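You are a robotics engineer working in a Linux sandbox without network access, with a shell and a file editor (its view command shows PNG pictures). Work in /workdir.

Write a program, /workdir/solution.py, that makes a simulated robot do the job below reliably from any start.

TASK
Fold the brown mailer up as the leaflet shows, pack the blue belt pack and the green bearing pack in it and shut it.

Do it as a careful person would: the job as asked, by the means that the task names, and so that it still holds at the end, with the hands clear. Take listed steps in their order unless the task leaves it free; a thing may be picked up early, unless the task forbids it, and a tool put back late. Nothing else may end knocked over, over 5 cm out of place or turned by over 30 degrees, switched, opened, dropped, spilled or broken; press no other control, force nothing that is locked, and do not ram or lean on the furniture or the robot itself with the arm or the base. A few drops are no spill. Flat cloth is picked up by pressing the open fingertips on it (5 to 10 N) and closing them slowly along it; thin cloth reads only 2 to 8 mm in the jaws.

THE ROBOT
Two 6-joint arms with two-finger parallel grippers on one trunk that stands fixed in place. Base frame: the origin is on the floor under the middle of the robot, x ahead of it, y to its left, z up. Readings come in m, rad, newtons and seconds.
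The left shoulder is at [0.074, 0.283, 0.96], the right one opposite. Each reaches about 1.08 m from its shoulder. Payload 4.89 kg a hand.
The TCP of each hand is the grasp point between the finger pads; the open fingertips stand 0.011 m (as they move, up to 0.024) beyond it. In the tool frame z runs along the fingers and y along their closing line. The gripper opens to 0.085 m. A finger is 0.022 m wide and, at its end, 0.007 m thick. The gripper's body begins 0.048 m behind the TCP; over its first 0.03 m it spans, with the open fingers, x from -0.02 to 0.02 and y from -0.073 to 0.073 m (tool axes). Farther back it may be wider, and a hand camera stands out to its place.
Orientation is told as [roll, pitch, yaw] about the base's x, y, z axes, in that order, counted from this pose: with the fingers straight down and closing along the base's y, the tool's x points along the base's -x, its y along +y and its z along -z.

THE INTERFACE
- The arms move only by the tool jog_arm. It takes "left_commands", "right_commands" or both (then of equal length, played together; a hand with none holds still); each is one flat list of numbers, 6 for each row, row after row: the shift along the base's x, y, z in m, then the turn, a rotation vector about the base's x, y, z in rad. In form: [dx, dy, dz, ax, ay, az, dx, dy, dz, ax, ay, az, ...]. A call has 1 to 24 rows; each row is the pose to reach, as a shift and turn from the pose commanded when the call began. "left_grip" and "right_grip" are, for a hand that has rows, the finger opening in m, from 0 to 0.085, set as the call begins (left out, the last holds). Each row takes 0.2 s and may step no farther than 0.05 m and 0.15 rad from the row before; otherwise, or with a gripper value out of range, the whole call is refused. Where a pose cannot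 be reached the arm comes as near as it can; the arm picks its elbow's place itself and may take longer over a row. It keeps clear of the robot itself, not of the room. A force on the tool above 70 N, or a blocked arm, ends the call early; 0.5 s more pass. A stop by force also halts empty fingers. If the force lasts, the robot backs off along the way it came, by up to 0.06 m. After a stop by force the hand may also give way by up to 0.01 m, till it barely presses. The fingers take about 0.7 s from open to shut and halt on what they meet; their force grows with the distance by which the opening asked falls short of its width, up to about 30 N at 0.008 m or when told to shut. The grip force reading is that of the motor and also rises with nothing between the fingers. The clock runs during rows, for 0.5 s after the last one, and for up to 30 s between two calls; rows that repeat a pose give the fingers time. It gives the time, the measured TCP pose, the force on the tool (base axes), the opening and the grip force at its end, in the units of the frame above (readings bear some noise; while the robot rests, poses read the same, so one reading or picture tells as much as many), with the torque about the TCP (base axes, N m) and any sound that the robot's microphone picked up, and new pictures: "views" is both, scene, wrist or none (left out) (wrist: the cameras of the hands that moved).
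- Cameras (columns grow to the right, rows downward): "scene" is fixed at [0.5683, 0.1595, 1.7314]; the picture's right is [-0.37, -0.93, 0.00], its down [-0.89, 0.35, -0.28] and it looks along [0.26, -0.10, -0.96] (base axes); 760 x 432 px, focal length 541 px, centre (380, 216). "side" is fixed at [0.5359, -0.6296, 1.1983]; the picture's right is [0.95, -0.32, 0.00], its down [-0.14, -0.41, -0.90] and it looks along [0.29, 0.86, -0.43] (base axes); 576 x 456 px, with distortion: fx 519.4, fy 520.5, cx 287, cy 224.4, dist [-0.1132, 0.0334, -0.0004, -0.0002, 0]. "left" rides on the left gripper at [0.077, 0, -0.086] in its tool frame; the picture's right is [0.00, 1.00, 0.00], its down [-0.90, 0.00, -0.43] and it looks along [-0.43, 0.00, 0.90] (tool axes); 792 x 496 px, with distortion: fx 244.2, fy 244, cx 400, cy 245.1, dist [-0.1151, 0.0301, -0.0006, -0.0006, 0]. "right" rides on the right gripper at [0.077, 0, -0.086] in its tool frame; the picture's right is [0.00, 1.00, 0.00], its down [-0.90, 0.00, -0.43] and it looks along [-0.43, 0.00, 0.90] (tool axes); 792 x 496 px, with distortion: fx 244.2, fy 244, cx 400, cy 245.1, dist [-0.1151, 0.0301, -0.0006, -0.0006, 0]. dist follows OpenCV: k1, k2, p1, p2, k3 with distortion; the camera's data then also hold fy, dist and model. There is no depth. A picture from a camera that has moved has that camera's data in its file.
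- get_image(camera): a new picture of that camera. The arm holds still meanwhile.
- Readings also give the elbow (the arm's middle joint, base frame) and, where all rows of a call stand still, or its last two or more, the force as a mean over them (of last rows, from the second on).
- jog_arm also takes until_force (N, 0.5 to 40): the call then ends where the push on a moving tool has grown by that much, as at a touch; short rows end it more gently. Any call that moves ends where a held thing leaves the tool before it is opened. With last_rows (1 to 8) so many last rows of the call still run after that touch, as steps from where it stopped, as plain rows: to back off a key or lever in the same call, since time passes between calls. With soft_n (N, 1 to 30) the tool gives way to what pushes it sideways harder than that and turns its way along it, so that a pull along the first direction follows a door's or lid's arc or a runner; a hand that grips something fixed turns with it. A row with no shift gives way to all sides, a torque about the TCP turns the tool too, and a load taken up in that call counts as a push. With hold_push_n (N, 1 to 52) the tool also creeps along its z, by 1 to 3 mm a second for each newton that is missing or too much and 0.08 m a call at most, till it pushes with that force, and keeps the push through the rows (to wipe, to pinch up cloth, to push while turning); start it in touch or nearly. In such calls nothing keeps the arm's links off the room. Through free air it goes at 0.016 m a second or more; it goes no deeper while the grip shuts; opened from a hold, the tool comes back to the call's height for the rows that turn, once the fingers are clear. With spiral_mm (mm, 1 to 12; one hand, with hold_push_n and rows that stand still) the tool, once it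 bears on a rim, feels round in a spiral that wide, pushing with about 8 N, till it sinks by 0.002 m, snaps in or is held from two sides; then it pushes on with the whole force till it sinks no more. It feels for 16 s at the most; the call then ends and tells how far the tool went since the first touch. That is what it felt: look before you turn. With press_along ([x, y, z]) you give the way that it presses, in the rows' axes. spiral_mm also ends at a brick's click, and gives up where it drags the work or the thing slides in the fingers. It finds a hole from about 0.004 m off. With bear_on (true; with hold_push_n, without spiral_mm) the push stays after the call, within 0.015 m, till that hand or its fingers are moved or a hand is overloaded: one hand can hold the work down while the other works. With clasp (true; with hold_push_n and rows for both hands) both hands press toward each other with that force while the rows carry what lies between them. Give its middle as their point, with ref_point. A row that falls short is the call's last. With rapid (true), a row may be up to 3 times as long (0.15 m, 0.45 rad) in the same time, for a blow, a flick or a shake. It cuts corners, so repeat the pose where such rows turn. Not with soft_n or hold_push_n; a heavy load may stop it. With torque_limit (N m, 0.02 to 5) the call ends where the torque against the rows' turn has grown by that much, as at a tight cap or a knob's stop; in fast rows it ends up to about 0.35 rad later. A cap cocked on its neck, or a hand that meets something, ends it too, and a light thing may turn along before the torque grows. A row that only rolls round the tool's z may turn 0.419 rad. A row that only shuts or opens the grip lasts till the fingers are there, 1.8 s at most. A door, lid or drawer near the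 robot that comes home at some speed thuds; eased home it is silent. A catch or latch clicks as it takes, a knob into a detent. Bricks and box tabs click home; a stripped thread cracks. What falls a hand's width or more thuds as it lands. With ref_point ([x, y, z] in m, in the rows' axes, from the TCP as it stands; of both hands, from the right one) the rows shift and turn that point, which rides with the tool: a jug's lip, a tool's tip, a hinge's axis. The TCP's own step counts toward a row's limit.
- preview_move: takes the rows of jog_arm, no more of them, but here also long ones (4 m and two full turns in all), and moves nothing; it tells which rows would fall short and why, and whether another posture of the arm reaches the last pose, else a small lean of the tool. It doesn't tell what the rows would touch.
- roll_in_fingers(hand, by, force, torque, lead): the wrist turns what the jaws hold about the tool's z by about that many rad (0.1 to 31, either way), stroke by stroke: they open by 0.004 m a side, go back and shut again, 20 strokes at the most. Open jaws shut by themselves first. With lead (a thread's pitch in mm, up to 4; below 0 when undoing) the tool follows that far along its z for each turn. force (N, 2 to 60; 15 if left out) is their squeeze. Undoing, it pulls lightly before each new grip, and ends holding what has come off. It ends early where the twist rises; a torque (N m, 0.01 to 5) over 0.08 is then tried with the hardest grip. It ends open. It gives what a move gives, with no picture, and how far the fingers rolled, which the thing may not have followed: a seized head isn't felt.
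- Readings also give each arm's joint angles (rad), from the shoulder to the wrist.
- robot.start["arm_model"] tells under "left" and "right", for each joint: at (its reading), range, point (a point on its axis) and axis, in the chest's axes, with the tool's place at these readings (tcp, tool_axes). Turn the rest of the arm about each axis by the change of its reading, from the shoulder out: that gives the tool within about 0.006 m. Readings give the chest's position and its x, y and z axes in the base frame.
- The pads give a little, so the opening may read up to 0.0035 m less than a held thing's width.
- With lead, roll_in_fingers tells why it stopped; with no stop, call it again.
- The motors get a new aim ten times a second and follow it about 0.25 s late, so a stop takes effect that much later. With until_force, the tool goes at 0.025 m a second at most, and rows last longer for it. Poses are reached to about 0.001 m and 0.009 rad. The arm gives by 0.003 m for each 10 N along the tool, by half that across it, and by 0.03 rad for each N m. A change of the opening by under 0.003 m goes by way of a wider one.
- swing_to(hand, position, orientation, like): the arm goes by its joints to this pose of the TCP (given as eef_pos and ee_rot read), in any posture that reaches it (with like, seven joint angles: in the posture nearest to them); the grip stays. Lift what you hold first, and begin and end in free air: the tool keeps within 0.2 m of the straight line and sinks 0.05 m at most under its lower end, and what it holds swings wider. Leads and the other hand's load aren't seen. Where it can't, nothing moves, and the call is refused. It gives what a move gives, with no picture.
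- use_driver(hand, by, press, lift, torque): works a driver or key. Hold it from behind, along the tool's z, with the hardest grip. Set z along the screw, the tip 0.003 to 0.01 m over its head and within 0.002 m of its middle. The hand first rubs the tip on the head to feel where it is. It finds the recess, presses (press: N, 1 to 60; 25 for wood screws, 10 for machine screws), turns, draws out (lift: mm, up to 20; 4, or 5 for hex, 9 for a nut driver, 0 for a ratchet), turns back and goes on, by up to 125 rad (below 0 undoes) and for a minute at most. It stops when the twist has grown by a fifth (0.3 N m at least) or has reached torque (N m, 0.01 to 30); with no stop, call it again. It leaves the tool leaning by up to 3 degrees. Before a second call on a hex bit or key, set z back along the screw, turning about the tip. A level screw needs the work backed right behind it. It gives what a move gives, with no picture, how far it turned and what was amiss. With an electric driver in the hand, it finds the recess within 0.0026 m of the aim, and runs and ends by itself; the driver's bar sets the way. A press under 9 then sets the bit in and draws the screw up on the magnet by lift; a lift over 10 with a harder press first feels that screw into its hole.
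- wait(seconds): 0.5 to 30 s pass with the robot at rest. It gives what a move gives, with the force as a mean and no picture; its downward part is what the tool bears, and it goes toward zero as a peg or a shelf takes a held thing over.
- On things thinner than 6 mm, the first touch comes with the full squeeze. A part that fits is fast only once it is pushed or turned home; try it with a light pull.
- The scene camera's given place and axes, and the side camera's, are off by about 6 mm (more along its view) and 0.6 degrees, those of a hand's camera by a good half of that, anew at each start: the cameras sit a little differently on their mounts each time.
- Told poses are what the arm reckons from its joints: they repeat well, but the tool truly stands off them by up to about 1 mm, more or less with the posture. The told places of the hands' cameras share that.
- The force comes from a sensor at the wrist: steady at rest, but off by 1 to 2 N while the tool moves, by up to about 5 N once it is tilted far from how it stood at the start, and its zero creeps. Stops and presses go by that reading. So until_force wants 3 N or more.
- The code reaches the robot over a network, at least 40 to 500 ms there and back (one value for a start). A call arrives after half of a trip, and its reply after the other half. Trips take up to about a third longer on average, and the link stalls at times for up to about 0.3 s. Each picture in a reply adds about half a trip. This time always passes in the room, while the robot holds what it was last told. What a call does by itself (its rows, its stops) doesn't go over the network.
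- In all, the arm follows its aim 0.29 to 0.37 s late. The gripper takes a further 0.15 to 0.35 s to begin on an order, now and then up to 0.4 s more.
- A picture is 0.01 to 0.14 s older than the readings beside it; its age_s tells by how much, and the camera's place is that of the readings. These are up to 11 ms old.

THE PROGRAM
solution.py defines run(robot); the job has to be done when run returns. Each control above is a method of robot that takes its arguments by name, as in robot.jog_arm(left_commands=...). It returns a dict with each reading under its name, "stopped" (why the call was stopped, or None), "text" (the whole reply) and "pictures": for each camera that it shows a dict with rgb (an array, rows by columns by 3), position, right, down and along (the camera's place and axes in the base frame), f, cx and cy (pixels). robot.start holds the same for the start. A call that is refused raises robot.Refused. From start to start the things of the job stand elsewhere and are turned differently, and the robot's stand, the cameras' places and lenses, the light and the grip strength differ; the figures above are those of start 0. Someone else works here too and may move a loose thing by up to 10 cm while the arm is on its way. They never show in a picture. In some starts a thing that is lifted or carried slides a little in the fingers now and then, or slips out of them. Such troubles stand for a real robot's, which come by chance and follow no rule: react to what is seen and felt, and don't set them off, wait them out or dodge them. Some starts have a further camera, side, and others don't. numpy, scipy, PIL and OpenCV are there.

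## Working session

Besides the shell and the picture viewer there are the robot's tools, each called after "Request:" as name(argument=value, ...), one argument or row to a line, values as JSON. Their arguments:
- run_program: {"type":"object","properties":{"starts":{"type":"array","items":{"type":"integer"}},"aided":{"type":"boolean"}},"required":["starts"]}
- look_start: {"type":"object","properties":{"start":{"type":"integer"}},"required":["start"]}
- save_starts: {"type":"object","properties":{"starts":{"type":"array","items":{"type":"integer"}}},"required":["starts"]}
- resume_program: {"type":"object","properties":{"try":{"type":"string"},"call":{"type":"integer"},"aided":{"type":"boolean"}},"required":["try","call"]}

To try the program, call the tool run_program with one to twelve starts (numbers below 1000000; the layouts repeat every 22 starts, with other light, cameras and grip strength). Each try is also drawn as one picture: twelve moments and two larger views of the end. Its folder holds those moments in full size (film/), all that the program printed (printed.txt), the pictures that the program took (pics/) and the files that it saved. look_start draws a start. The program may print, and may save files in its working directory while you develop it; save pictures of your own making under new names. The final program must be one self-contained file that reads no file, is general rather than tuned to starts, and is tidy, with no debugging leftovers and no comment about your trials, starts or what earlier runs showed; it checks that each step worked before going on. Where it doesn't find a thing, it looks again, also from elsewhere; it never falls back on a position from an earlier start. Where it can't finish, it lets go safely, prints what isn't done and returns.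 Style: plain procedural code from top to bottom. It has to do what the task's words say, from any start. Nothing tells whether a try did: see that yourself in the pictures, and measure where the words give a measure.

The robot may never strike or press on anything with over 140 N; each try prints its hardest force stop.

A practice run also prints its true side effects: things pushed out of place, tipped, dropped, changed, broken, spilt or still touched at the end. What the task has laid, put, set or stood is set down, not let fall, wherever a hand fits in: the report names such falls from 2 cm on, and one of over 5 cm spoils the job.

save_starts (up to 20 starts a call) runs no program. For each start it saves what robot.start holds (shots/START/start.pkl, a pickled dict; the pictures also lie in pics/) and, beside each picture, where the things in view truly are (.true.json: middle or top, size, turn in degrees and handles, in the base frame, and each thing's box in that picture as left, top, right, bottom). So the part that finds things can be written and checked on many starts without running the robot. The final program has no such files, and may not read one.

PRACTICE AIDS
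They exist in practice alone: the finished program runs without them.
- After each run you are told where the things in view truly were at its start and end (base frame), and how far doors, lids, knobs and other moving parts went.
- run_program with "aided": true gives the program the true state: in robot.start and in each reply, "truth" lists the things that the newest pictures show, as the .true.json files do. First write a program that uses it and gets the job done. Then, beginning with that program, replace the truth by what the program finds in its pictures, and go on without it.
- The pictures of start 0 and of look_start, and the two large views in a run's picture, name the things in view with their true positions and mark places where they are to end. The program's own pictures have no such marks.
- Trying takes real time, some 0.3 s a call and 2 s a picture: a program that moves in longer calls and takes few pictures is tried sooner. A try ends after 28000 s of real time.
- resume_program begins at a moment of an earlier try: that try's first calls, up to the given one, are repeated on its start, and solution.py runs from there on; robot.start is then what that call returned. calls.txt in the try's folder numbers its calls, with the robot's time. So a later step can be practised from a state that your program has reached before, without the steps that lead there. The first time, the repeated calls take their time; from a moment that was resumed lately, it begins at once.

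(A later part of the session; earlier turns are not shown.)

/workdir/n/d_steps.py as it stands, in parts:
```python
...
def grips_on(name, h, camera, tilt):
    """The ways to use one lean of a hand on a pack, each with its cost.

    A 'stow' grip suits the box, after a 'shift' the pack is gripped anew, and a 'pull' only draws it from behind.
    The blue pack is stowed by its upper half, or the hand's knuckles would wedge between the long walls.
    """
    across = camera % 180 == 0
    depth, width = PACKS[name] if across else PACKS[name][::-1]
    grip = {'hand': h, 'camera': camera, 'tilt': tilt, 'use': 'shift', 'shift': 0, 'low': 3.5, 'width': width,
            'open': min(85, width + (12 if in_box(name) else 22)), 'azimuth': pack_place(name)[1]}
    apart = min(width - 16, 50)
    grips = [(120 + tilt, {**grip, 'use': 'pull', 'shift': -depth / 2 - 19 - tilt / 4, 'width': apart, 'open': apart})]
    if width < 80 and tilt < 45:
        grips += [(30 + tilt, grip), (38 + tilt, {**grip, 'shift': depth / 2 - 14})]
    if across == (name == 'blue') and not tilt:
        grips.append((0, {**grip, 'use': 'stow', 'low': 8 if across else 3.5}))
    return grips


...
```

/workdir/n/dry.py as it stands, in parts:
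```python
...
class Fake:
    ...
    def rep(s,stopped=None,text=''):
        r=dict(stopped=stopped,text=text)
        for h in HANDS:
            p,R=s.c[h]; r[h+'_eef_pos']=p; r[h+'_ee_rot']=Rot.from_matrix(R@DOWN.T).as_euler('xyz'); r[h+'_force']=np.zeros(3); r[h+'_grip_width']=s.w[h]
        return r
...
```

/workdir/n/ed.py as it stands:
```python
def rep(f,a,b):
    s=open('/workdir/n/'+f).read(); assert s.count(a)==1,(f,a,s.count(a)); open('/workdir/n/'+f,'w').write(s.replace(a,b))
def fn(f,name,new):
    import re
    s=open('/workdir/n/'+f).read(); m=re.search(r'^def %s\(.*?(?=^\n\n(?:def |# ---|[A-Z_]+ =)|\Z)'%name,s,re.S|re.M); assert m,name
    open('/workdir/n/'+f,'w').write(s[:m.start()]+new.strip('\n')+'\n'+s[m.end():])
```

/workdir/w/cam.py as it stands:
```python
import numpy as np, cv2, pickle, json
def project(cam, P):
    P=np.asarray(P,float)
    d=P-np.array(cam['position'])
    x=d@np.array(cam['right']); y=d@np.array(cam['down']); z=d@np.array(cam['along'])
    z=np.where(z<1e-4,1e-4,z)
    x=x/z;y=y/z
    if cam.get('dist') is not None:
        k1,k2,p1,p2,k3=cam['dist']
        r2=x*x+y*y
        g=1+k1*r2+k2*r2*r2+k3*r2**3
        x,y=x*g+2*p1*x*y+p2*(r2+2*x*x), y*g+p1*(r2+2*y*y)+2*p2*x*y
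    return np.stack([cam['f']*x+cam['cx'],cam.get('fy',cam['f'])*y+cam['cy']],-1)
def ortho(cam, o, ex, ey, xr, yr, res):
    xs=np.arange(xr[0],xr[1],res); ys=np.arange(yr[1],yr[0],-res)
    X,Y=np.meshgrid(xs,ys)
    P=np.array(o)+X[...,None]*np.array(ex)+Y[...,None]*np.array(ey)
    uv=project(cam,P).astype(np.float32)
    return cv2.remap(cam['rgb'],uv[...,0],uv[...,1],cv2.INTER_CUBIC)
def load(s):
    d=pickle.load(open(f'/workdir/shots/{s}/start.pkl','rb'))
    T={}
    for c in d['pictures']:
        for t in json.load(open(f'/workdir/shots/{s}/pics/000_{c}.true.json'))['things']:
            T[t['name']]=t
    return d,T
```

```bash
cd /workdir && python3 - <<'E'
exec(open('/workdir/n/ed.py').read())
rep('d_steps.py',"        grips += [(30 + tilt, grip), (38 + tilt, {**grip, 'shift': depth / 2 - 14})]\n","        grips += [(30 + tilt + width / 9, grip)] + [(44 + tilt, {**grip, 'shift': depth / 2 - 14})] * across\n")
E
python3 n/dry.py 13,14,15,16,17,18,19,20,21 2>&1 | grep -v "arm=0.01\|beam=0.0[013]$" | head -80; ./mk watch=push_blue_back
```

```text
START 13
   blue [-250.  260.] -25 ['left', 0, 0, 'stow', 0, 8, 45, 67, -25]
   green [251. 278.] 29 ['right', -90, 15, 'shift', 0, 4, 75, 85, 29]
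   green [225.  25.] 29 ['right', -90, 0, 'stow', 0, 4, 75, 85, 29]
The mailer is folded, packed and shut.
  t 443 calls 185
START 14
   blue [-282.  200.] 70 ['left', -180, 0, 'stow', 0, 8, 45, 67, 70]
   green [282. 125.] 11 ['right', -90, 0, 'stow', 0, 4, 75, 85, 11]
The mailer is folded, packed and shut.
  t 428 calls 177
START 15
   blue [-229.  209.] -61 ['left', 0, 0, 'stow', 0, 8, 45, 67, -61]
   green [200. 296.] -28 ['right', 0, 25, 'shift', 0, 4, 40, 62, -28]
   green [225.  25.] -28 ['right', -90, 0, 'stow', 0, 4, 75, 85, -28]
The mailer is folded, packed and shut.
  t 444 calls 185
START 16
   blue [-321.  305.] -4 ['left', -90, 33, 'pull', -50, 4, 50, 50, -4]
   blue [-321.  305.] -4 ['left', -90, 33, 'pull', -50, 4, 50, 50, -4]
   blue [-321.  305.] -4 ['left', -90, 33, 'pull', -50, 4, 50, 50, -4]
   blue [-321.  305.] -4 ['left', -90, 33, 'pull', -50, 4, 50, 50, -4]
   blue [-321.  305.] -4 ['left', -90, 33, 'pull', -50, 4, 50, 50, -4]
   blue [-321.  305.] -4 ['left', -90, 33, 'pull', -50, 4, 50, 50, -4]
   blue [-321.  305.] -4 ['left', -90, 33, 'pull', -50, 4, 50, 50, -4]
   blue [-321.  305.] -4 ['left', -90, 33, 'pull', -50, 4, 50, 50, -4]
   blue [-321.  305.] -4 ['left', -90, 33, 'pull', -50, 4, 50, 50, -4]
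   blue [-321.  305.] -4 ['left', -90, 33, 'pull', -50, 4, 50, 50, -4]
Not done, the mailer is not packed and shut: the blue pack could not be laid in the box.
  t 435 calls 188
START 17
   blue [-210.  258.] -90 ['left', 0, 0, 'stow', 0, 8, 45, 67, -90]
   green [346. 249.] -41 ['right', -90, 0, 'stow', 0, 4, 75, 85, -41]
The mailer is folded, packed and shut.
  t 431 calls 178
START 18
   blue [-232.  237.] 78 ['left', -180, 0, 'stow', 0, 8, 45, 67, 78]
   green [184. 304.] -69 ['right', 0, 41, 'shift', 0, 4, 40, 62, -69]
   green [225.  25.] -69 ['right', -90, 0, 'stow', 0, 4, 75, 85, -69]
The mailer is folded, packed and shut.
  t 446 calls 185
     pick_up l elbow=0.23
START 19
   blue [-239.  286.] 16 ['left', -180, 0, 'stow', 0, 8, 45, 67, 16]
   green [239. 376.] -56 ['right', 0, 33, 'shift', 0, 4, 40, 62, -56]
   green [225.  25.] -56 ['right', -90, 0, 'stow', 0, 4, 75, 85, -56]
The mailer is folded, packed and shut.
  t 446 calls 185
START 20
   blue [-170.  251.] -35 ['left', 0, 0, 'stow', 0, 8, 45, 67, -35]
   green [283. 141.] 66 ['right', -270, 0, 'stow', 0, 4, 75, 85, 66]
The mailer is folded, packed and shut.
  t 431 calls 178
START 21
   blue [-280.  274.] 76 ['left', -180, 0, 'stow', 0, 8, 45, 67, 76]
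   green [206. 295.] 45 ['right', -90, 25, 'shift', 0, 4, 75, 85, 45]
   green [225.  25.] 45 ['right', -90, 0, 'stow', 0, 4, 75, 85, 45]
The mailer is folded, packed and shut.
  t 446 calls 186
UNDEFINED _AID in jog_arm
UNDEFINED _AID in _look
```

Request:
run_program(
  starts=[0,1,2,6,10,13,14,15,16,17,20,21],
  aided=true,
)

```text
start 0: the program ran to its end; ended at 533 s after 259 calls; force stops 0; side effects: none; picture: runs/043_start0/film.png
truly, at the start (base frame, m): brown mailer middle [0.774, 0.085, 0.741], turned -61.0 degrees; blue belt pack middle [0.754, 0.39, 0.748], turned -80.0 degrees; brown mailer inside top [0.778, 0.087, 0.743], turned -61.0 degrees; green bearing pack middle [0.78, -0.173, 0.748], turned -176.0 degrees; brown mailer left inner wall middle [0.685, 0.249, 0.741], turned to 0.0 degrees (shut 90.0, open 0.0); brown mailer left wall top middle [0.7, 0.221, 0.741], turned to 0.0 degrees (shut 90.0, open 0.0); brown mailer left outer wall middle [0.715, 0.193, 0.741], turned to -0.0 degrees (shut 90.0, open 0.0); brown mailer left back ear middle [0.793, 0.227, 0.741], turned to 0.0 degrees (shut 90.0, open 0.0); brown mailer left front ear middle [0.645, 0.146, 0.741], turned to -0.0 degrees (shut 90.0, open 0.0); brown mailer left lid wing middle [0.874, 0.258, 0.741], turned to 0.0 degrees (shut 90.0, open 0.0); brown mailer front wall middle [0.7, 0.044, 0.741], turned to 0.0 degrees (shut 90.0, open 0.0); brown mailer right front ear middle [0.756, -0.056, 0.741], turned to -0.0 degrees (shut 90.0, open 0.0); brown mailer back wall middle [0.849, 0.127, 0.741], turned to -0.0 degrees (shut 90.0, open 0.0); brown mailer lid middle [0.923, 0.167, 0.741], turned to -0.0 degrees (shut 90.0, open 0.0); brown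 mailer right outer wall middle [0.833, -0.022, 0.741], turned to -0.0 degrees (shut 90.0, open 0.0); brown mailer right wall top middle [0.849, -0.05, 0.741], turned to 0.0 degrees (shut 90.0, open 0.0)
truly, at the end (base frame, m): brown mailer middle [0.667, 0.111, 0.741], turned -87.0 degrees; blue belt pack middle [0.695, 0.113, 0.751], turned -87.0 degrees; brown mailer inside top [0.671, 0.112, 0.743], turned -87.0 degrees; green bearing pack middle [0.646, 0.11, 0.751], turned -88.0 degrees; brown mailer left wall top middle [0.663, 0.201, 0.799], turned to 92.3 degrees (shut 90.0, open 0.0); brown mailer right wall top middle [0.671, 0.021, 0.799], turned to 92.8 degrees (shut 90.0, open 0.0); brown mailer left outer wall middle [0.663, 0.205, 0.771], turned to 89.5 degrees (shut 90.0, open 0.0); brown mailer right outer wall middle [0.672, 0.018, 0.771], turned to 89.5 degrees (shut 90.0, open 0.0); brown mailer left lid wing middle [0.664, 0.193, 0.776], turned to 89.6 degrees (shut 90.0, open 0.0); brown mailer left inner wall middle [0.663, 0.198, 0.771], turned to 87.0 degrees (shut 90.0, open 0.0); brown mailer left back ear middle [0.694, 0.203, 0.769], turned to 89.5 degrees (shut 90.0, open 0.0); brown mailer right front ear middle [0.637, 0.02, 0.771], turned to 89.5 degrees (shut 90.0, open 0.0); brown mailer right lid wing middle [0.671, 0.029, 0.776], turned to 89.6 degrees (shut 90.0, open 0.0); brown mailer left front ear middle [0.629, 0.2, 0.771], turned to 89.5 degrees (shut 90.0, open 0.0); brown mailer right inner wall middle [0.671, 0.025, 0.771], turned to 86.5 degrees (shut 90.0, open 0.0); brown mailer right back ear middle [0.702, 0.023, 0.769], turned to 89.5 degrees (shut 90.0, open 0.0)
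truly, parts that move: brown mailer left inner wall turns from 90 (shut) to 0 (open) degrees: 0 at the start, 0 to 109 on the way, 87 at the end; brown mailer left wall top turns from 90 (shut) to 0 (open) degrees: 0 at the start, 0 to 99 on the way, 92.3 at the end; brown mailer left outer wall turns from 90 (shut) to 0 (open) degrees: -0 at the start, -0 to 90.4 on the way, 89.5 at the end; brown mailer left back ear turns from 90 (shut) to 0 (open) degrees: 0 at the start, -16.1 to 160.1 on the way, 89.5 at the end; brown mailer left front ear turns from 90 (shut) to 0 (open) degrees: -0 at the start, -14.7 to 161.6 on the way, 89.5 at the end; brown mailer left lid wing turns from 90 (shut) to 0 (open) degrees: 0 at the start, 0 to 172 on the way, 89.6 at the end; brown mailer front wall turns from 90 (shut) to 0 (open) degrees: 0 at the start, -0.8 to 141 on the way, 84.9 at the end; brown mailer right front ear turns from 90 (shut) to 0 (open) degrees: -0 at the start, -14.7 to 157.9 on the way, 89.5 at the end
The mailer is folded, packed and shut.

start 1: the program ran to its end; ended at 456 s after 229 calls; force stops 0; side effects: none; picture: runs/043_start1/film.png
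truly, at the start (base frame, m): brown mailer middle [0.741, 0.135, 0.741], turned -93.0 degrees; blue belt pack middle [0.956, 0.346, 0.748], turned -83.0 degrees; brown mailer inside top [0.745, 0.135, 0.743], turned -93.0 degrees; green bearing pack middle [0.829, -0.112, 0.748], turned -158.0 degrees; brown mailer left front ear middle [0.664, 0.255, 0.741], turned to -0.0 degrees (shut 90.0, open 0.0); brown mailer left inner wall middle [0.752, 0.322, 0.741], turned to 0.0 degrees (shut 90.0, open 0.0); brown mailer left wall top middle [0.75, 0.29, 0.741], turned to 0.0 degrees (shut 90.0, open 0.0); brown mailer left outer wall middle [0.748, 0.258, 0.741], turned to -0.0 degrees (shut 90.0, open 0.0); brown mailer front wall middle [0.656, 0.14, 0.741], turned to 0.0 degrees (shut 90.0, open 0.0); brown mailer right inner wall middle [0.731, -0.051, 0.741], turned to 0.0 degrees (shut 90.0, open 0.0); brown mailer left back ear middle [0.832, 0.245, 0.741], turned to 0.0 degrees (shut 90.0, open 0.0); purple dusting nozzle middle [0.902, -0.355, 0.779], turned -90.0 degrees; green cloth middle [0.738, -0.449, 0.755], its own corners [[0.784, -0.405, 0.741], [0.672, -0.436, 0.741], [0.655, -0.507, 0.741], [0.863, -0.476, 0.741]], 30% lying open; brown mailer right wall top middle [0.733, -0.019, 0.741], turned to 0.0 degrees (shut 90.0, open 0.0); brown mailer right outer wall middle [0.734, 0.013, 0.741], turned to -0.0 degrees (shut 90.0, open 0.0); brown mailer right front ear middle [0.651, 0.025, 0.741], turned to -0.0 degrees (shut 90.0, open 0.0)
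truly, at the end (base frame, m): brown mailer middle [0.676, 0.117, 0.741], turned -88.0 degrees; blue belt pack middle [0.704, 0.116, 0.751], turned -88.0 degrees; brown mailer inside top [0.68, 0.117, 0.743], turned -88.0 degrees; green bearing pack middle [0.657, 0.117, 0.751], turned -87.0 degrees; brown mailer left wall top middle [0.674, 0.207, 0.799], turned to 92.1 degrees (shut 90.0, open 0.0); brown mailer right wall top middle [0.679, 0.026, 0.799], turned to 92.6 degrees (shut 90.0, open 0.0); brown mailer left outer wall middle [0.674, 0.21, 0.771], turned to 89.5 degrees (shut 90.0, open 0.0); brown mailer right outer wall middle [0.679, 0.023, 0.771], turned to 89.5 degrees (shut 90.0, open 0.0); brown mailer left lid wing middle [0.674, 0.199, 0.776], turned to 88.9 degrees (shut 90.0, open 0.0); brown mailer right lid wing middle [0.679, 0.034, 0.776], turned to 89.0 degrees (shut 90.0, open 0.0); brown mailer left inner wall middle [0.674, 0.203, 0.771], turned to 87.2 degrees (shut 90.0, open 0.0); brown mailer right inner wall middle [0.679, 0.03, 0.771], turned to 86.7 degrees (shut 90.0, open 0.0); brown mailer right front ear middle [0.647, 0.026, 0.77], turned to 89.5 degrees (shut 90.0, open 0.0); brown mailer left back ear middle [0.705, 0.208, 0.769], turned to 89.5 degrees (shut 90.0, open 0.0); brown mailer left front ear middle [0.641, 0.206, 0.77], turned to 89.5 degrees (shut 90.0, open 0.0); brown mailer right back ear middle [0.71, 0.027, 0.769], turned to 89.5 degrees (shut 90.0, open 0.0)
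truly, parts that move: brown mailer left front ear turns from 90 (shut) to 0 (open) degrees: -0 at the start, -17.9 to 160 on the way, 89.5 at the end; brown mailer left inner wall turns from 90 (shut) to 0 (open) degrees: 0 at the start, 0 to 109.1 on the way, 87.2 at the end; brown mailer left wall top turns from 90 (shut) to 0 (open) degrees: 0 at the start, 0 to 99.5 on the way, 92.1 at the end; brown mailer left outer wall turns from 90 (shut) to 0 (open) degrees: -0 at the start, -0 to 90.4 on the way, 89.5 at the end; brown mailer front wall turns from 90 (shut) to 0 (open) degrees: 0 at the start, -0.7 to 141.5 on the way, 88.7 at the end; brown mailer right inner wall turns from 90 (shut) to 0 (open) degrees: 0 at the start, 0 to 108.3 on the way, 86.7 at the end; brown mailer left back ear turns from 90 (shut) to 0 (open) degrees: 0 at the start, -18.2 to 156.4 on the way, 89.5 at the end; brown mailer right wall top turns from 90 (shut) to 0 (open) degrees: 0 at the start, 0 to 99.5 on the way, 92.6 at the end
The mailer is folded, packed and shut.

start 2: the program ran to its end; ended at 478 s after 244 calls; force stops 0; side effects: none; picture: runs/043_start2/film.png
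truly, at the start (base frame, m): brown mailer middle [0.746, 0.159, 0.741], turned -106.0 degrees; blue belt pack middle [0.927, 0.406, 0.748], turned -30.0 degrees; brown mailer inside top [0.75, 0.158, 0.743], turned -106.0 degrees; green bearing pack middle [0.954, -0.094, 0.748], turned 153.0 degrees; brown mailer right inner wall middle [0.696, -0.021, 0.741], turned to 0.0 degrees (shut 90.0, open 0.0); brown mailer right wall top middle [0.704, 0.009, 0.741], turned to 0.0 degrees (shut 90.0, open 0.0); brown mailer right outer wall middle [0.713, 0.041, 0.741], turned to -0.0 degrees (shut 90.0, open 0.0); brown mailer right front ear middle [0.634, 0.071, 0.741], turned to -0.0 degrees (shut 90.0, open 0.0); brown mailer right back ear middle [0.796, 0.025, 0.741], turned to 0.0 degrees (shut 90.0, open 0.0); purple dusting nozzle middle [0.902, -0.305, 0.779], turned -90.0 degrees; green cloth middle [0.738, -0.399, 0.755], its own corners [[0.784, -0.355, 0.741], [0.672, -0.386, 0.741], [0.655, -0.457, 0.741], [0.863, -0.426, 0.741]], 30% lying open; brown mailer right lid wing middle [0.882, 0.013, 0.741], turned to 0.0 degrees (shut 90.0, open 0.0); white narrow nozzle middle [0.902, -0.395, 0.782], turned -90.0 degrees; brown mailer front wall middle [0.664, 0.182, 0.741], turned to 0.0 degrees (shut 90.0, open 0.0); brown mailer back wall middle [0.829, 0.136, 0.741], turned to -0.0 degrees (shut 90.0, open 0.0); black slim nozzle middle [0.997, -0.305, 0.815], turned -90.0 degrees
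truly, at the end (base frame, m): brown mailer middle [0.677, 0.144, 0.741], turned -90.0 degrees; blue belt pack middle [0.707, 0.143, 0.751], turned -91.0 degrees; brown mailer inside top [0.681, 0.144, 0.743], turned -90.0 degrees; green bearing pack middle [0.658, 0.143, 0.751], turned -90.0 degrees; brown mailer left wall top middle [0.678, 0.235, 0.8], turned to 82.0 degrees (shut 90.0, open 0.0); brown mailer right wall top middle [0.676, 0.054, 0.8], turned to 90.0 degrees (shut 90.0, open 0.0); brown mailer left outer wall middle [0.678, 0.238, 0.771], turned to 89.6 degrees (shut 90.0, open 0.0); brown mailer right outer wall middle [0.676, 0.051, 0.771], turned to 89.5 degrees (shut 90.0, open 0.0); brown mailer left lid wing middle [0.678, 0.226, 0.776], turned to 89.7 degrees (shut 90.0, open 0.0); brown mailer left inner wall middle [0.678, 0.231, 0.772], turned to 97.2 degrees (shut 90.0, open 0.0); brown mailer right lid wing middle [0.677, 0.062, 0.776], turned to 89.2 degrees (shut 90.0, open 0.0); brown mailer left back ear middle [0.709, 0.234, 0.769], turned to 89.5 degrees (shut 90.0, open 0.0); brown mailer right inner wall middle [0.676, 0.058, 0.771], turned to 89.3 degrees (shut 90.0, open 0.0); brown mailer right front ear middle [0.642, 0.054, 0.772], turned to 89.4 degrees (shut 90.0, open 0.0); brown mailer left front ear middle [0.643, 0.235, 0.772], turned to 89.5 degrees (shut 90.0, open 0.0); brown mailer right back ear middle [0.707, 0.054, 0.769], turned to 89.5 degrees (shut 90.0, open 0.0)
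truly, parts that move: brown mailer right inner wall turns from 90 (shut) to 0 (open) degrees: 0 at the start, 0 to 108.6 on the way, 89.3 at the end; brown mailer right wall top turns from 90 (shut) to 0 (open) degrees: 0 at the start, 0 to 92.1 on the way, 90 at the end; brown mailer right outer wall turns from 90 (shut) to 0 (open) degrees: -0 at the start, -0.3 to 90.4 on the way, 89.5 at the end; brown mailer right front ear turns from 90 (shut) to 0 (open) degrees: -0 at the start, -19.9 to 154.1 on the way, 89.4 at the end; brown mailer right back ear turns from 90 (shut) to 0 (open) degrees: 0 at the start, -14.9 to 160.5 on the way, 89.5 at the end; brown mailer right lid wing turns from 90 (shut) to 0 (open) degrees: 0 at the start, 0 to 172 on the way, 89.2 at the end; brown mailer front wall turns from 90 (shut) to 0 (open) degrees: 0 at the start, -0.9 to 142.3 on the way, 84.3 at the end; brown mailer back wall turns from 90 (shut) to 0 (open) degrees: -0 at the start, -0.4 to 142.1 on the way, 91.3 at the end
The mailer is folded, packed and shut.

start 6: the program ran to its end; ended at 602 s after 274 calls; force stops 0; side effects: none; picture: runs/043_start6/film.png
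truly, at the start (base frame, m): brown mailer middle [0.778, 0.12, 0.741], turned -123.0 degrees; blue belt pack middle [0.935, 0.309, 0.748], turned -29.0 degrees; brown mailer inside top [0.781, 0.118, 0.743], turned -123.0 degrees; green bearing pack middle [0.941, -0.15, 0.748], turned 115.0 degrees; brown mailer left front ear middle [0.769, 0.262, 0.741], turned to -0.0 degrees (shut 90.0, open 0.0); green cloth middle [0.738, -0.449, 0.755], its own corners [[0.784, -0.405, 0.741], [0.672, -0.436, 0.741], [0.655, -0.507, 0.741], [0.863, -0.476, 0.741]], 30% lying open; brown mailer front wall middle [0.706, 0.166, 0.741], turned to 0.0 degrees (shut 90.0, open 0.0); brown mailer left inner wall middle [0.879, 0.277, 0.741], turned to 0.0 degrees (shut 90.0, open 0.0); brown mailer left wall top middle [0.861, 0.251, 0.741], turned to 0.0 degrees (shut 90.0, open 0.0); brown mailer left outer wall middle [0.844, 0.223, 0.741], turned to -0.0 degrees (shut 90.0, open 0.0)
truly, at the end (base frame, m): brown mailer middle [0.66, 0.087, 0.741], turned -90.0 degrees; blue belt pack middle [0.689, 0.086, 0.751], turned -90.0 degrees; brown mailer inside top [0.664, 0.087, 0.743], turned -90.0 degrees; green bearing pack middle [0.638, 0.086, 0.751], turned 90.0 degrees; brown mailer left wall top middle [0.66, 0.177, 0.799], turned to 92.1 degrees (shut 90.0, open 0.0); brown mailer right wall top middle [0.661, -0.004, 0.799], turned to 92.6 degrees (shut 90.0, open 0.0); brown mailer left outer wall middle [0.66, 0.18, 0.771], turned to 89.5 degrees (shut 90.0, open 0.0); brown mailer right outer wall middle [0.661, -0.007, 0.771], turned to 89.5 degrees (shut 90.0, open 0.0); brown mailer left lid wing middle [0.66, 0.168, 0.776], turned to 91.0 degrees (shut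 90.0, open 0.0); brown mailer left inner wall middle [0.66, 0.173, 0.771], turned to 87.2 degrees (shut 90.0, open 0.0); brown mailer left back ear middle [0.691, 0.177, 0.769], turned to 89.5 degrees (shut 90.0, open 0.0); brown mailer right lid wing middle [0.661, 0.005, 0.776], turned to 91.5 degrees (shut 90.0, open 0.0); brown mailer right inner wall middle [0.661, 0.0, 0.771], turned to 86.7 degrees (shut 90.0, open 0.0); brown mailer left front ear middle [0.628, 0.176, 0.77], turned to 89.5 degrees (shut 90.0, open 0.0); brown mailer right front ear middle [0.629, -0.004, 0.77], turned to 89.5 degrees (shut 90.0, open 0.0); brown mailer right back ear middle [0.692, -0.003, 0.769], turned to 89.5 degrees (shut 90.0, open 0.0)
truly, parts that move: brown mailer left front ear turns from 90 (shut) to 0 (open) degrees: -0 at the start, -16.7 to 161.8 on the way, 89.5 at the end; brown mailer front wall turns from 90 (shut) to 0 (open) degrees: 0 at the start, -0.9 to 141.3 on the way, 89 at the end; brown mailer left inner wall turns from 90 (shut) to 0 (open) degrees: 0 at the start, 0 to 109.5 on the way, 87.2 at the end; brown mailer left wall top turns from 90 (shut) to 0 (open) degrees: 0 at the start, 0 to 98.9 on the way, 92.1 at the end; brown mailer left outer wall turns from 90 (shut) to 0 (open) degrees: -0 at the start, -0 to 90.4 on the way, 89.5 at the end; brown mailer right wall top turns from 90 (shut) to 0 (open) degrees: 0 at the start, 0 to 99.1 on the way, 92.6 at the end; brown mailer right inner wall turns from 90 (shut) to 0 (open) degrees: 0 at the start, 0 to 110.3 on the way, 86.7 at the end; brown mailer right outer wall turns from 90 (shut) to 0 (open) degrees: -0 at the start, -0 to 90.4 on the way, 89.5 at the end
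The mailer is folded, packed and shut.

start 10: the program ran to its end; ended at 562 s after 252 calls; force stops 0; side effects: none; picture: runs/043_start10/film.png
truly, at the start (base frame, m): brown mailer middle [0.734, 0.095, 0.741], turned -89.0 degrees; blue belt pack middle [0.884, 0.345, 0.748], turned -12.0 degrees; brown mailer inside top [0.738, 0.095, 0.743], turned -89.0 degrees; green bearing pack middle [0.975, -0.192, 0.748], turned 111.0 degrees; brown mailer right front ear middle [0.653, -0.022, 0.741], turned to -0.0 degrees (shut 90.0, open 0.0); brown mailer right inner wall middle [0.738, -0.092, 0.741], turned to 0.0 degrees (shut 90.0, open 0.0); brown mailer left inner wall middle [0.731, 0.281, 0.741], turned to 0.0 degrees (shut 90.0, open 0.0); brown mailer left front ear middle [0.648, 0.208, 0.741], turned to -0.0 degrees (shut 90.0, open 0.0); brown mailer right wall top middle [0.737, -0.06, 0.741], turned to 0.0 degrees (shut 90.0, open 0.0); brown mailer left wall top middle [0.731, 0.249, 0.741], turned to 0.0 degrees (shut 90.0, open 0.0); brown mailer right outer wall middle [0.737, -0.028, 0.741], turned to -0.0 degrees (shut 90.0, open 0.0); brown mailer left outer wall middle [0.732, 0.217, 0.741], turned to -0.0 degrees (shut 90.0, open 0.0); brown mailer front wall middle [0.649, 0.093, 0.741], turned to 0.0 degrees (shut 90.0, open 0.0); brown mailer left back ear middle [0.816, 0.211, 0.741], turned to 0.0 degrees (shut 90.0, open 0.0); brown mailer right back ear middle [0.821, -0.019, 0.741], turned to 0.0 degrees (shut 90.0, open 0.0); green cloth middle [0.738, -0.449, 0.755], its own corners [[0.784, -0.405, 0.741], [0.672, -0.436, 0.741], [0.655, -0.507, 0.741], [0.863, -0.476, 0.741]], 30% lying open
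truly, at the end (base frame, m): brown mailer middle [0.675, 0.081, 0.741], turned -88.0 degrees; blue belt pack middle [0.703, 0.081, 0.751], turned -89.0 degrees; brown mailer inside top [0.679, 0.081, 0.743], turned -88.0 degrees; green bearing pack middle [0.652, 0.08, 0.751], turned 91.0 degrees; brown mailer left lid wing middle [0.674, 0.163, 0.826], turned to 90.8 degrees (shut 90.0, open 0.0); brown mailer right lid wing middle [0.678, 0.0, 0.826], turned to 91.3 degrees (shut 90.0, open 0.0); brown mailer tuck flap middle [0.63, 0.08, 0.879], turned to 50.8 degrees (shut 90.0, open 0.0); brown mailer left wall top middle [0.672, 0.171, 0.799], turned to 92.3 degrees (shut 90.0, open 0.0); brown mailer right wall top middle [0.677, -0.009, 0.799], turned to 92.9 degrees (shut 90.0, open 0.0); brown mailer lid middle [0.692, 0.082, 0.84], turned to 41.3 degrees (shut 90.0, open 0.0); brown mailer left outer wall middle [0.672, 0.175, 0.771], turned to 89.5 degrees (shut 90.0, open 0.0); brown mailer right outer wall middle [0.677, -0.012, 0.771], turned to 89.5 degrees (shut 90.0, open 0.0); brown mailer left front ear middle [0.639, 0.17, 0.771], turned to 89.5 degrees (shut 90.0, open 0.0); brown mailer right front ear middle [0.644, -0.01, 0.771], turned to 89.5 degrees (shut 90.0, open 0.0); brown mailer left inner wall middle [0.672, 0.168, 0.771], turned to 87.0 degrees (shut 90.0, open 0.0); brown mailer right inner wall middle [0.677, -0.005, 0.771], turned to 86.3 degrees (shut 90.0, open 0.0)
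truly, parts that move: brown mailer right front ear turns from 90 (shut) to 0 (open) degrees: -0 at the start, -15.5 to 158.1 on the way, 89.5 at the end; brown mailer right inner wall turns from 90 (shut) to 0 (open) degrees: 0 at the start, 0 to 109.4 on the way, 86.3 at the end; brown mailer left inner wall turns from 90 (shut) to 0 (open) degrees: 0 at the start, 0 to 108.8 on the way, 87 at the end; brown mailer left front ear turns from 90 (shut) to 0 (open) degrees: -0 at the start, -15.5 to 161.6 on the way, 89.5 at the end; brown mailer right wall top turns from 90 (shut) to 0 (open) degrees: 0 at the start, 0 to 98.9 on the way, 92.9 at the end; brown mailer left wall top turns from 90 (shut) to 0 (open) degrees: 0 at the start, 0 to 98.4 on the way, 92.3 at the end; brown mailer right outer wall turns from 90 (shut) to 0 (open) degrees: -0 at the start, -0 to 90.4 on the way, 89.5 at the end; brown mailer left outer wall turns from 90 (shut) to 0 (open) degrees: -0 at the start, -0 to 90.4 on the way, 89.5 at the end
Not done, the mailer is not packed and shut: the lid's left wing is outside.

start 13: the program ran to its end; ended at 161 s after 69 calls; force stops 0; side effects: none; picture: runs/043_start13/film.png
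truly, at the start (base frame, m): brown mailer middle [0.749, 0.162, 0.741], turned -101.0 degrees; blue belt pack middle [0.938, 0.381, 0.748], turned 65.0 degrees; brown mailer inside top [0.753, 0.162, 0.743], turned -101.0 degrees; green bearing pack middle [0.956, -0.12, 0.748], turned -61.0 degrees; brown mailer left front ear middle [0.689, 0.291, 0.741], turned to -0.0 degrees (shut 90.0, open 0.0); brown mailer left inner wall middle [0.786, 0.345, 0.741], turned to 0.0 degrees (shut 90.0, open 0.0); brown mailer left wall top middle [0.78, 0.314, 0.741], turned to 0.0 degrees (shut 90.0, open 0.0); brown mailer left outer wall middle [0.773, 0.282, 0.741], turned to -0.0 degrees (shut 90.0, open 0.0); brown mailer left back ear middle [0.854, 0.258, 0.741], turned to 0.0 degrees (shut 90.0, open 0.0); brown mailer front wall middle [0.666, 0.179, 0.741], turned to 0.0 degrees (shut 90.0, open 0.0); brown mailer right inner wall middle [0.712, -0.021, 0.741], turned to 0.0 degrees (shut 90.0, open 0.0); brown mailer right front ear middle [0.644, 0.066, 0.741], turned to -0.0 degrees (shut 90.0, open 0.0); brown mailer back wall middle [0.833, 0.145, 0.741], turned to -0.0 degrees (shut 90.0, open 0.0); brown mailer right wall top middle [0.719, 0.01, 0.741], turned to 0.0 degrees (shut 90.0, open 0.0); brown mailer left lid wing middle [0.936, 0.23, 0.741], turned to 0.0 degrees (shut 90.0, open 0.0); brown mailer right outer wall middle [0.725, 0.042, 0.741], turned to -0.0 degrees (shut 90.0, open 0.0)
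truly, at the end (base frame, m): brown mailer middle [0.636, 0.147, 0.741], turned -91.0 degrees; blue belt pack middle [0.938, 0.381, 0.748], turned 65.0 degrees; brown mailer inside top [0.64, 0.147, 0.743], turned -91.0 degrees; green bearing pack middle [0.956, -0.12, 0.748], turned -61.0 degrees; brown mailer right lid wing middle [0.724, 0.052, 0.852], turned to 52.2 degrees (shut 90.0, open 0.0); brown mailer lid middle [0.74, 0.147, 0.844], turned to 1.0 degrees (shut 90.0, open 0.0); brown mailer right front ear middle [0.592, 0.054, 0.776], turned to 80.1 degrees (shut 90.0, open 0.0); brown mailer right back ear middle [0.682, 0.052, 0.777], turned to 77.0 degrees (shut 90.0, open 0.0); brown mailer front wall middle [0.569, 0.148, 0.768], turned to 68.4 degrees (shut 90.0, open 0.0); brown mailer back wall middle [0.705, 0.147, 0.768], turned to 64.9 degrees (shut 90.0, open 0.0); brown mailer tuck flap middle [0.773, 0.146, 0.917], turned to -0.0 degrees (shut 90.0, open 0.0); brown mailer right outer wall middle [0.635, 0.025, 0.742], turned to 0.0 degrees (shut 90.0, open 0.0); brown mailer left front ear middle [0.594, 0.241, 0.776], turned to 83.3 degrees (shut 90.0, open 0.0); brown mailer left lid wing middle [0.735, 0.249, 0.848], turned to 17.7 degrees (shut 90.0, open 0.0); brown mailer right wall top middle [0.635, -0.007, 0.742], turned to 0.0 degrees (shut 90.0, open 0.0); brown mailer left back ear middle [0.707, 0.262, 0.766], turned to -4.6 degrees (shut 90.0, open 0.0)
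truly, parts that move: brown mailer left front ear turns from 90 (shut) to 0 (open) degrees: -0 at the start, -20.1 to 160.5 on the way, 83.3 at the end; brown mailer left inner wall turns from 90 (shut) to 0 (open) degrees: 0 at the start, 0 to 0 on the way, 0 at the end; brown mailer left wall top turns from 90 (shut) to 0 (open) degrees: 0 at the start, 0 to 0.2 on the way, 0.2 at the end; brown mailer left outer wall turns from 90 (shut) to 0 (open) degrees: -0 at the start, -0 to 0.2 on the way, 0 at the end; brown mailer left back ear turns from 90 (shut) to 0 (open) degrees: 0 at the start, -18 to 0 on the way, -4.6 at the end; brown mailer front wall turns from 90 (shut) to 0 (open) degrees: 0 at the start, -0.9 to 142.4 on the way, 68.4 at the end; brown mailer right inner wall turns from 90 (shut) to 0 (open) degrees: 0 at the start, 0 to 0 on the way, -0 at the end; brown mailer right front ear turns from 90 (shut) to 0 (open) degrees: -0 at the start, -20.1 to 154.4 on the way, 80.1 at the end
Not done, the mailer is not packed and shut: the mailer is not to be seen as it should be.

start 14: the program ran to its end; ended at 516 s after 230 calls; force stops 0; side effects: none; picture: runs/043_start14/film.png
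truly, at the start (base frame, m): brown mailer middle [0.762, 0.108, 0.741], turned -111.0 degrees; blue belt pack middle [0.878, 0.44, 0.748], turned 160.0 degrees; brown mailer inside top [0.766, 0.106, 0.743], turned -111.0 degrees; green bearing pack middle [0.803, -0.124, 0.748], turned 101.0 degrees; brown mailer right inner wall middle [0.694, -0.066, 0.741], turned to 0.0 degrees (shut 90.0, open 0.0); brown mailer right wall top middle [0.706, -0.037, 0.741], turned to 0.0 degrees (shut 90.0, open 0.0); brown mailer right front ear middle [0.642, 0.031, 0.741], turned to -0.0 degrees (shut 90.0, open 0.0); brown mailer left front ear middle [0.725, 0.245, 0.741], turned to -0.0 degrees (shut 90.0, open 0.0); brown mailer right outer wall middle [0.718, -0.007, 0.741], turned to -0.0 degrees (shut 90.0, open 0.0); brown mailer left inner wall middle [0.83, 0.282, 0.741], turned to 0.0 degrees (shut 90.0, open 0.0); brown mailer left wall top middle [0.818, 0.252, 0.741], turned to 0.0 degrees (shut 90.0, open 0.0); brown mailer left outer wall middle [0.806, 0.222, 0.741], turned to -0.0 degrees (shut 90.0, open 0.0); green cloth middle [0.738, -0.349, 0.755], its own corners [[0.784, -0.305, 0.741], [0.672, -0.336, 0.741], [0.655, -0.407, 0.741], [0.863, -0.376, 0.741]], 30% lying open; brown mailer right back ear middle [0.799, -0.03, 0.741], turned to 0.0 degrees (shut 90.0, open 0.0); brown mailer front wall middle [0.682, 0.138, 0.741], turned to 0.0 degrees (shut 90.0, open 0.0); brown mailer left back ear middle [0.882, 0.184, 0.741], turned to 0.0 degrees (shut 90.0, open 0.0)
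truly, at the end (base frame, m): brown mailer middle [0.669, 0.159, 0.741], turned -85.0 degrees; blue belt pack middle [0.697, 0.159, 0.751], turned 96.0 degrees; brown mailer inside top [0.673, 0.16, 0.743], turned -85.0 degrees; green bearing pack middle [0.65, 0.157, 0.751], turned 95.0 degrees; brown mailer left wall top middle [0.661, 0.249, 0.8], turned to 90.1 degrees (shut 90.0, open 0.0); brown mailer right wall top middle [0.678, 0.07, 0.799], turned to 92.8 degrees (shut 90.0, open 0.0); brown mailer left outer wall middle [0.661, 0.253, 0.771], turned to 89.5 degrees (shut 90.0, open 0.0); brown mailer right outer wall middle [0.678, 0.066, 0.771], turned to 89.5 degrees (shut 90.0, open 0.0); brown mailer left back ear middle [0.692, 0.252, 0.769], turned to 89.5 degrees (shut 90.0, open 0.0); brown mailer left lid wing middle [0.662, 0.241, 0.776], turned to 90.9 degrees (shut 90.0, open 0.0); brown mailer left inner wall middle [0.661, 0.245, 0.771], turned to 89.2 degrees (shut 90.0, open 0.0); brown mailer right front ear middle [0.644, 0.067, 0.771], turned to 89.5 degrees (shut 90.0, open 0.0); brown mailer right lid wing middle [0.677, 0.078, 0.776], turned to 90.7 degrees (shut 90.0, open 0.0); brown mailer right inner wall middle [0.677, 0.073, 0.771], turned to 86.5 degrees (shut 90.0, open 0.0); brown mailer left front ear middle [0.627, 0.246, 0.771], turned to 89.5 degrees (shut 90.0, open 0.0); brown mailer right back ear middle [0.709, 0.073, 0.769], turned to 89.5 degrees (shut 90.0, open 0.0)
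truly, parts that move: brown mailer right inner wall turns from 90 (shut) to 0 (open) degrees: 0 at the start, 0 to 108.3 on the way, 86.5 at the end; brown mailer right wall top turns from 90 (shut) to 0 (open) degrees: 0 at the start, 0 to 98 on the way, 92.8 at the end; brown mailer right front ear turns from 90 (shut) to 0 (open) degrees: -0 at the start, -15.9 to 157.9 on the way, 89.5 at the end; brown mailer left front ear turns from 90 (shut) to 0 (open) degrees: -0 at the start, -15.9 to 161.2 on the way, 89.5 at the end; brown mailer right outer wall turns from 90 (shut) to 0 (open) degrees: -0 at the start, -0.2 to 90.4 on the way, 89.5 at the end; brown mailer left inner wall turns from 90 (shut) to 0 (open) degrees: 0 at the start, 0 to 109.4 on the way, 89.2 at the end; brown mailer left wall top turns from 90 (shut) to 0 (open) degrees: 0 at the start, 0 to 93.2 on the way, 90.1 at the end; brown mailer left outer wall turns from 90 (shut) to 0 (open) degrees: -0 at the start, -0 to 90.4 on the way, 89.5 at the end
The mailer is folded, packed and shut.

start 15: the program ran to its end; ended at 503 s after 245 calls; force stops 0; side effects: none; picture: runs/043_start15/film.png
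truly, at the start (base frame, m): brown mailer middle [0.736, 0.165, 0.741], turned -76.0 degrees; blue belt pack middle [0.887, 0.394, 0.748], turned 29.0 degrees; brown mailer inside top [0.74, 0.165, 0.743], turned -76.0 degrees; green bearing pack middle [0.974, -0.035, 0.748], turned 62.0 degrees; brown mailer left inner wall middle [0.691, 0.346, 0.741], turned to 0.0 degrees (shut 90.0, open 0.0); brown mailer left wall top middle [0.699, 0.315, 0.741], turned to 0.0 degrees (shut 90.0, open 0.0); brown mailer left outer wall middle [0.707, 0.283, 0.741], turned to -0.0 degrees (shut 90.0, open 0.0); brown mailer left back ear middle [0.79, 0.296, 0.741], turned to 0.0 degrees (shut 90.0, open 0.0); brown mailer right front ear middle [0.682, 0.033, 0.741], turned to -0.0 degrees (shut 90.0, open 0.0); brown mailer left front ear middle [0.627, 0.256, 0.741], turned to -0.0 degrees (shut 90.0, open 0.0); brown mailer right inner wall middle [0.782, -0.017, 0.741], turned to 0.0 degrees (shut 90.0, open 0.0); green cloth middle [0.738, -0.349, 0.755], its own corners [[0.784, -0.305, 0.741], [0.672, -0.336, 0.741], [0.655, -0.407, 0.741], [0.863, -0.376, 0.741]], 30% lying open; brown mailer right wall top middle [0.774, 0.014, 0.741], turned to 0.0 degrees (shut 90.0, open 0.0); brown mailer left lid wing middle [0.877, 0.306, 0.741], turned to 0.0 degrees (shut 90.0, open 0.0); brown mailer right outer wall middle [0.766, 0.046, 0.741], turned to -0.0 degrees (shut 90.0, open 0.0); brown mailer back wall middle [0.819, 0.185, 0.741], turned to -0.0 degrees (shut 90.0, open 0.0)
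truly, at the end (base frame, m): brown mailer middle [0.672, 0.163, 0.741], turned -86.0 degrees; blue belt pack middle [0.699, 0.168, 0.751], turned 94.0 degrees; brown mailer inside top [0.676, 0.164, 0.743], turned -86.0 degrees; green bearing pack middle [0.65, 0.162, 0.751], turned 94.0 degrees; brown mailer left wall top middle [0.665, 0.253, 0.8], turned to 89.2 degrees (shut 90.0, open 0.0); brown mailer right wall top middle [0.679, 0.073, 0.799], turned to 92.0 degrees (shut 90.0, open 0.0); brown mailer left outer wall middle [0.664, 0.257, 0.771], turned to 89.5 degrees (shut 90.0, open 0.0); brown mailer left back ear middle [0.696, 0.256, 0.769], turned to 89.5 degrees (shut 90.0, open 0.0); brown mailer right outer wall middle [0.679, 0.07, 0.771], turned to 89.5 degrees (shut 90.0, open 0.0); brown mailer left lid wing middle [0.666, 0.245, 0.776], turned to 89.7 degrees (shut 90.0, open 0.0); brown mailer left inner wall middle [0.665, 0.249, 0.771], turned to 90.1 degrees (shut 90.0, open 0.0); brown mailer right front ear middle [0.644, 0.071, 0.771], turned to 89.4 degrees (shut 90.0, open 0.0); brown mailer right lid wing middle [0.678, 0.082, 0.776], turned to 89.9 degrees (shut 90.0, open 0.0); brown mailer right inner wall middle [0.678, 0.077, 0.771], turned to 87.3 degrees (shut 90.0, open 0.0); brown mailer left front ear middle [0.631, 0.251, 0.771], turned to 89.4 degrees (shut 90.0, open 0.0); brown mailer right back ear middle [0.709, 0.076, 0.769], turned to 89.5 degrees (shut 90.0, open 0.0)
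truly, parts that move: brown mailer left inner wall turns from 90 (shut) to 0 (open) degrees: 0 at the start, 0 to 108.5 on the way, 90.1 at the end; brown mailer left wall top turns from 90 (shut) to 0 (open) degrees: 0 at the start, 0 to 90.9 on the way, 89.2 at the end; brown mailer left outer wall turns from 90 (shut) to 0 (open) degrees: -0 at the start, -0 to 90.4 on the way, 89.5 at the end; brown mailer left back ear turns from 90 (shut) to 0 (open) degrees: 0 at the start, -16.3 to 157.3 on the way, 89.5 at the end; brown mailer right front ear turns from 90 (shut) to 0 (open) degrees: -0 at the start, -21.4 to 156.7 on the way, 89.4 at the end; brown mailer left front ear turns from 90 (shut) to 0 (open) degrees: -0 at the start, -21.4 to 162.1 on the way, 89.4 at the end; brown mailer right inner wall turns from 90 (shut) to 0 (open) degrees: 0 at the start, 0 to 109 on the way, 87.3 at the end; brown mailer right wall top turns from 90 (shut) to 0 (open) degrees: 0 at the start, 0 to 97.1 on the way, 92 at the end
The mailer is folded, packed and shut.

start 16: the program ran to its end; ended at 497 s after 261 calls; force stops 0; side effects: none; picture: runs/043_start16/film.png
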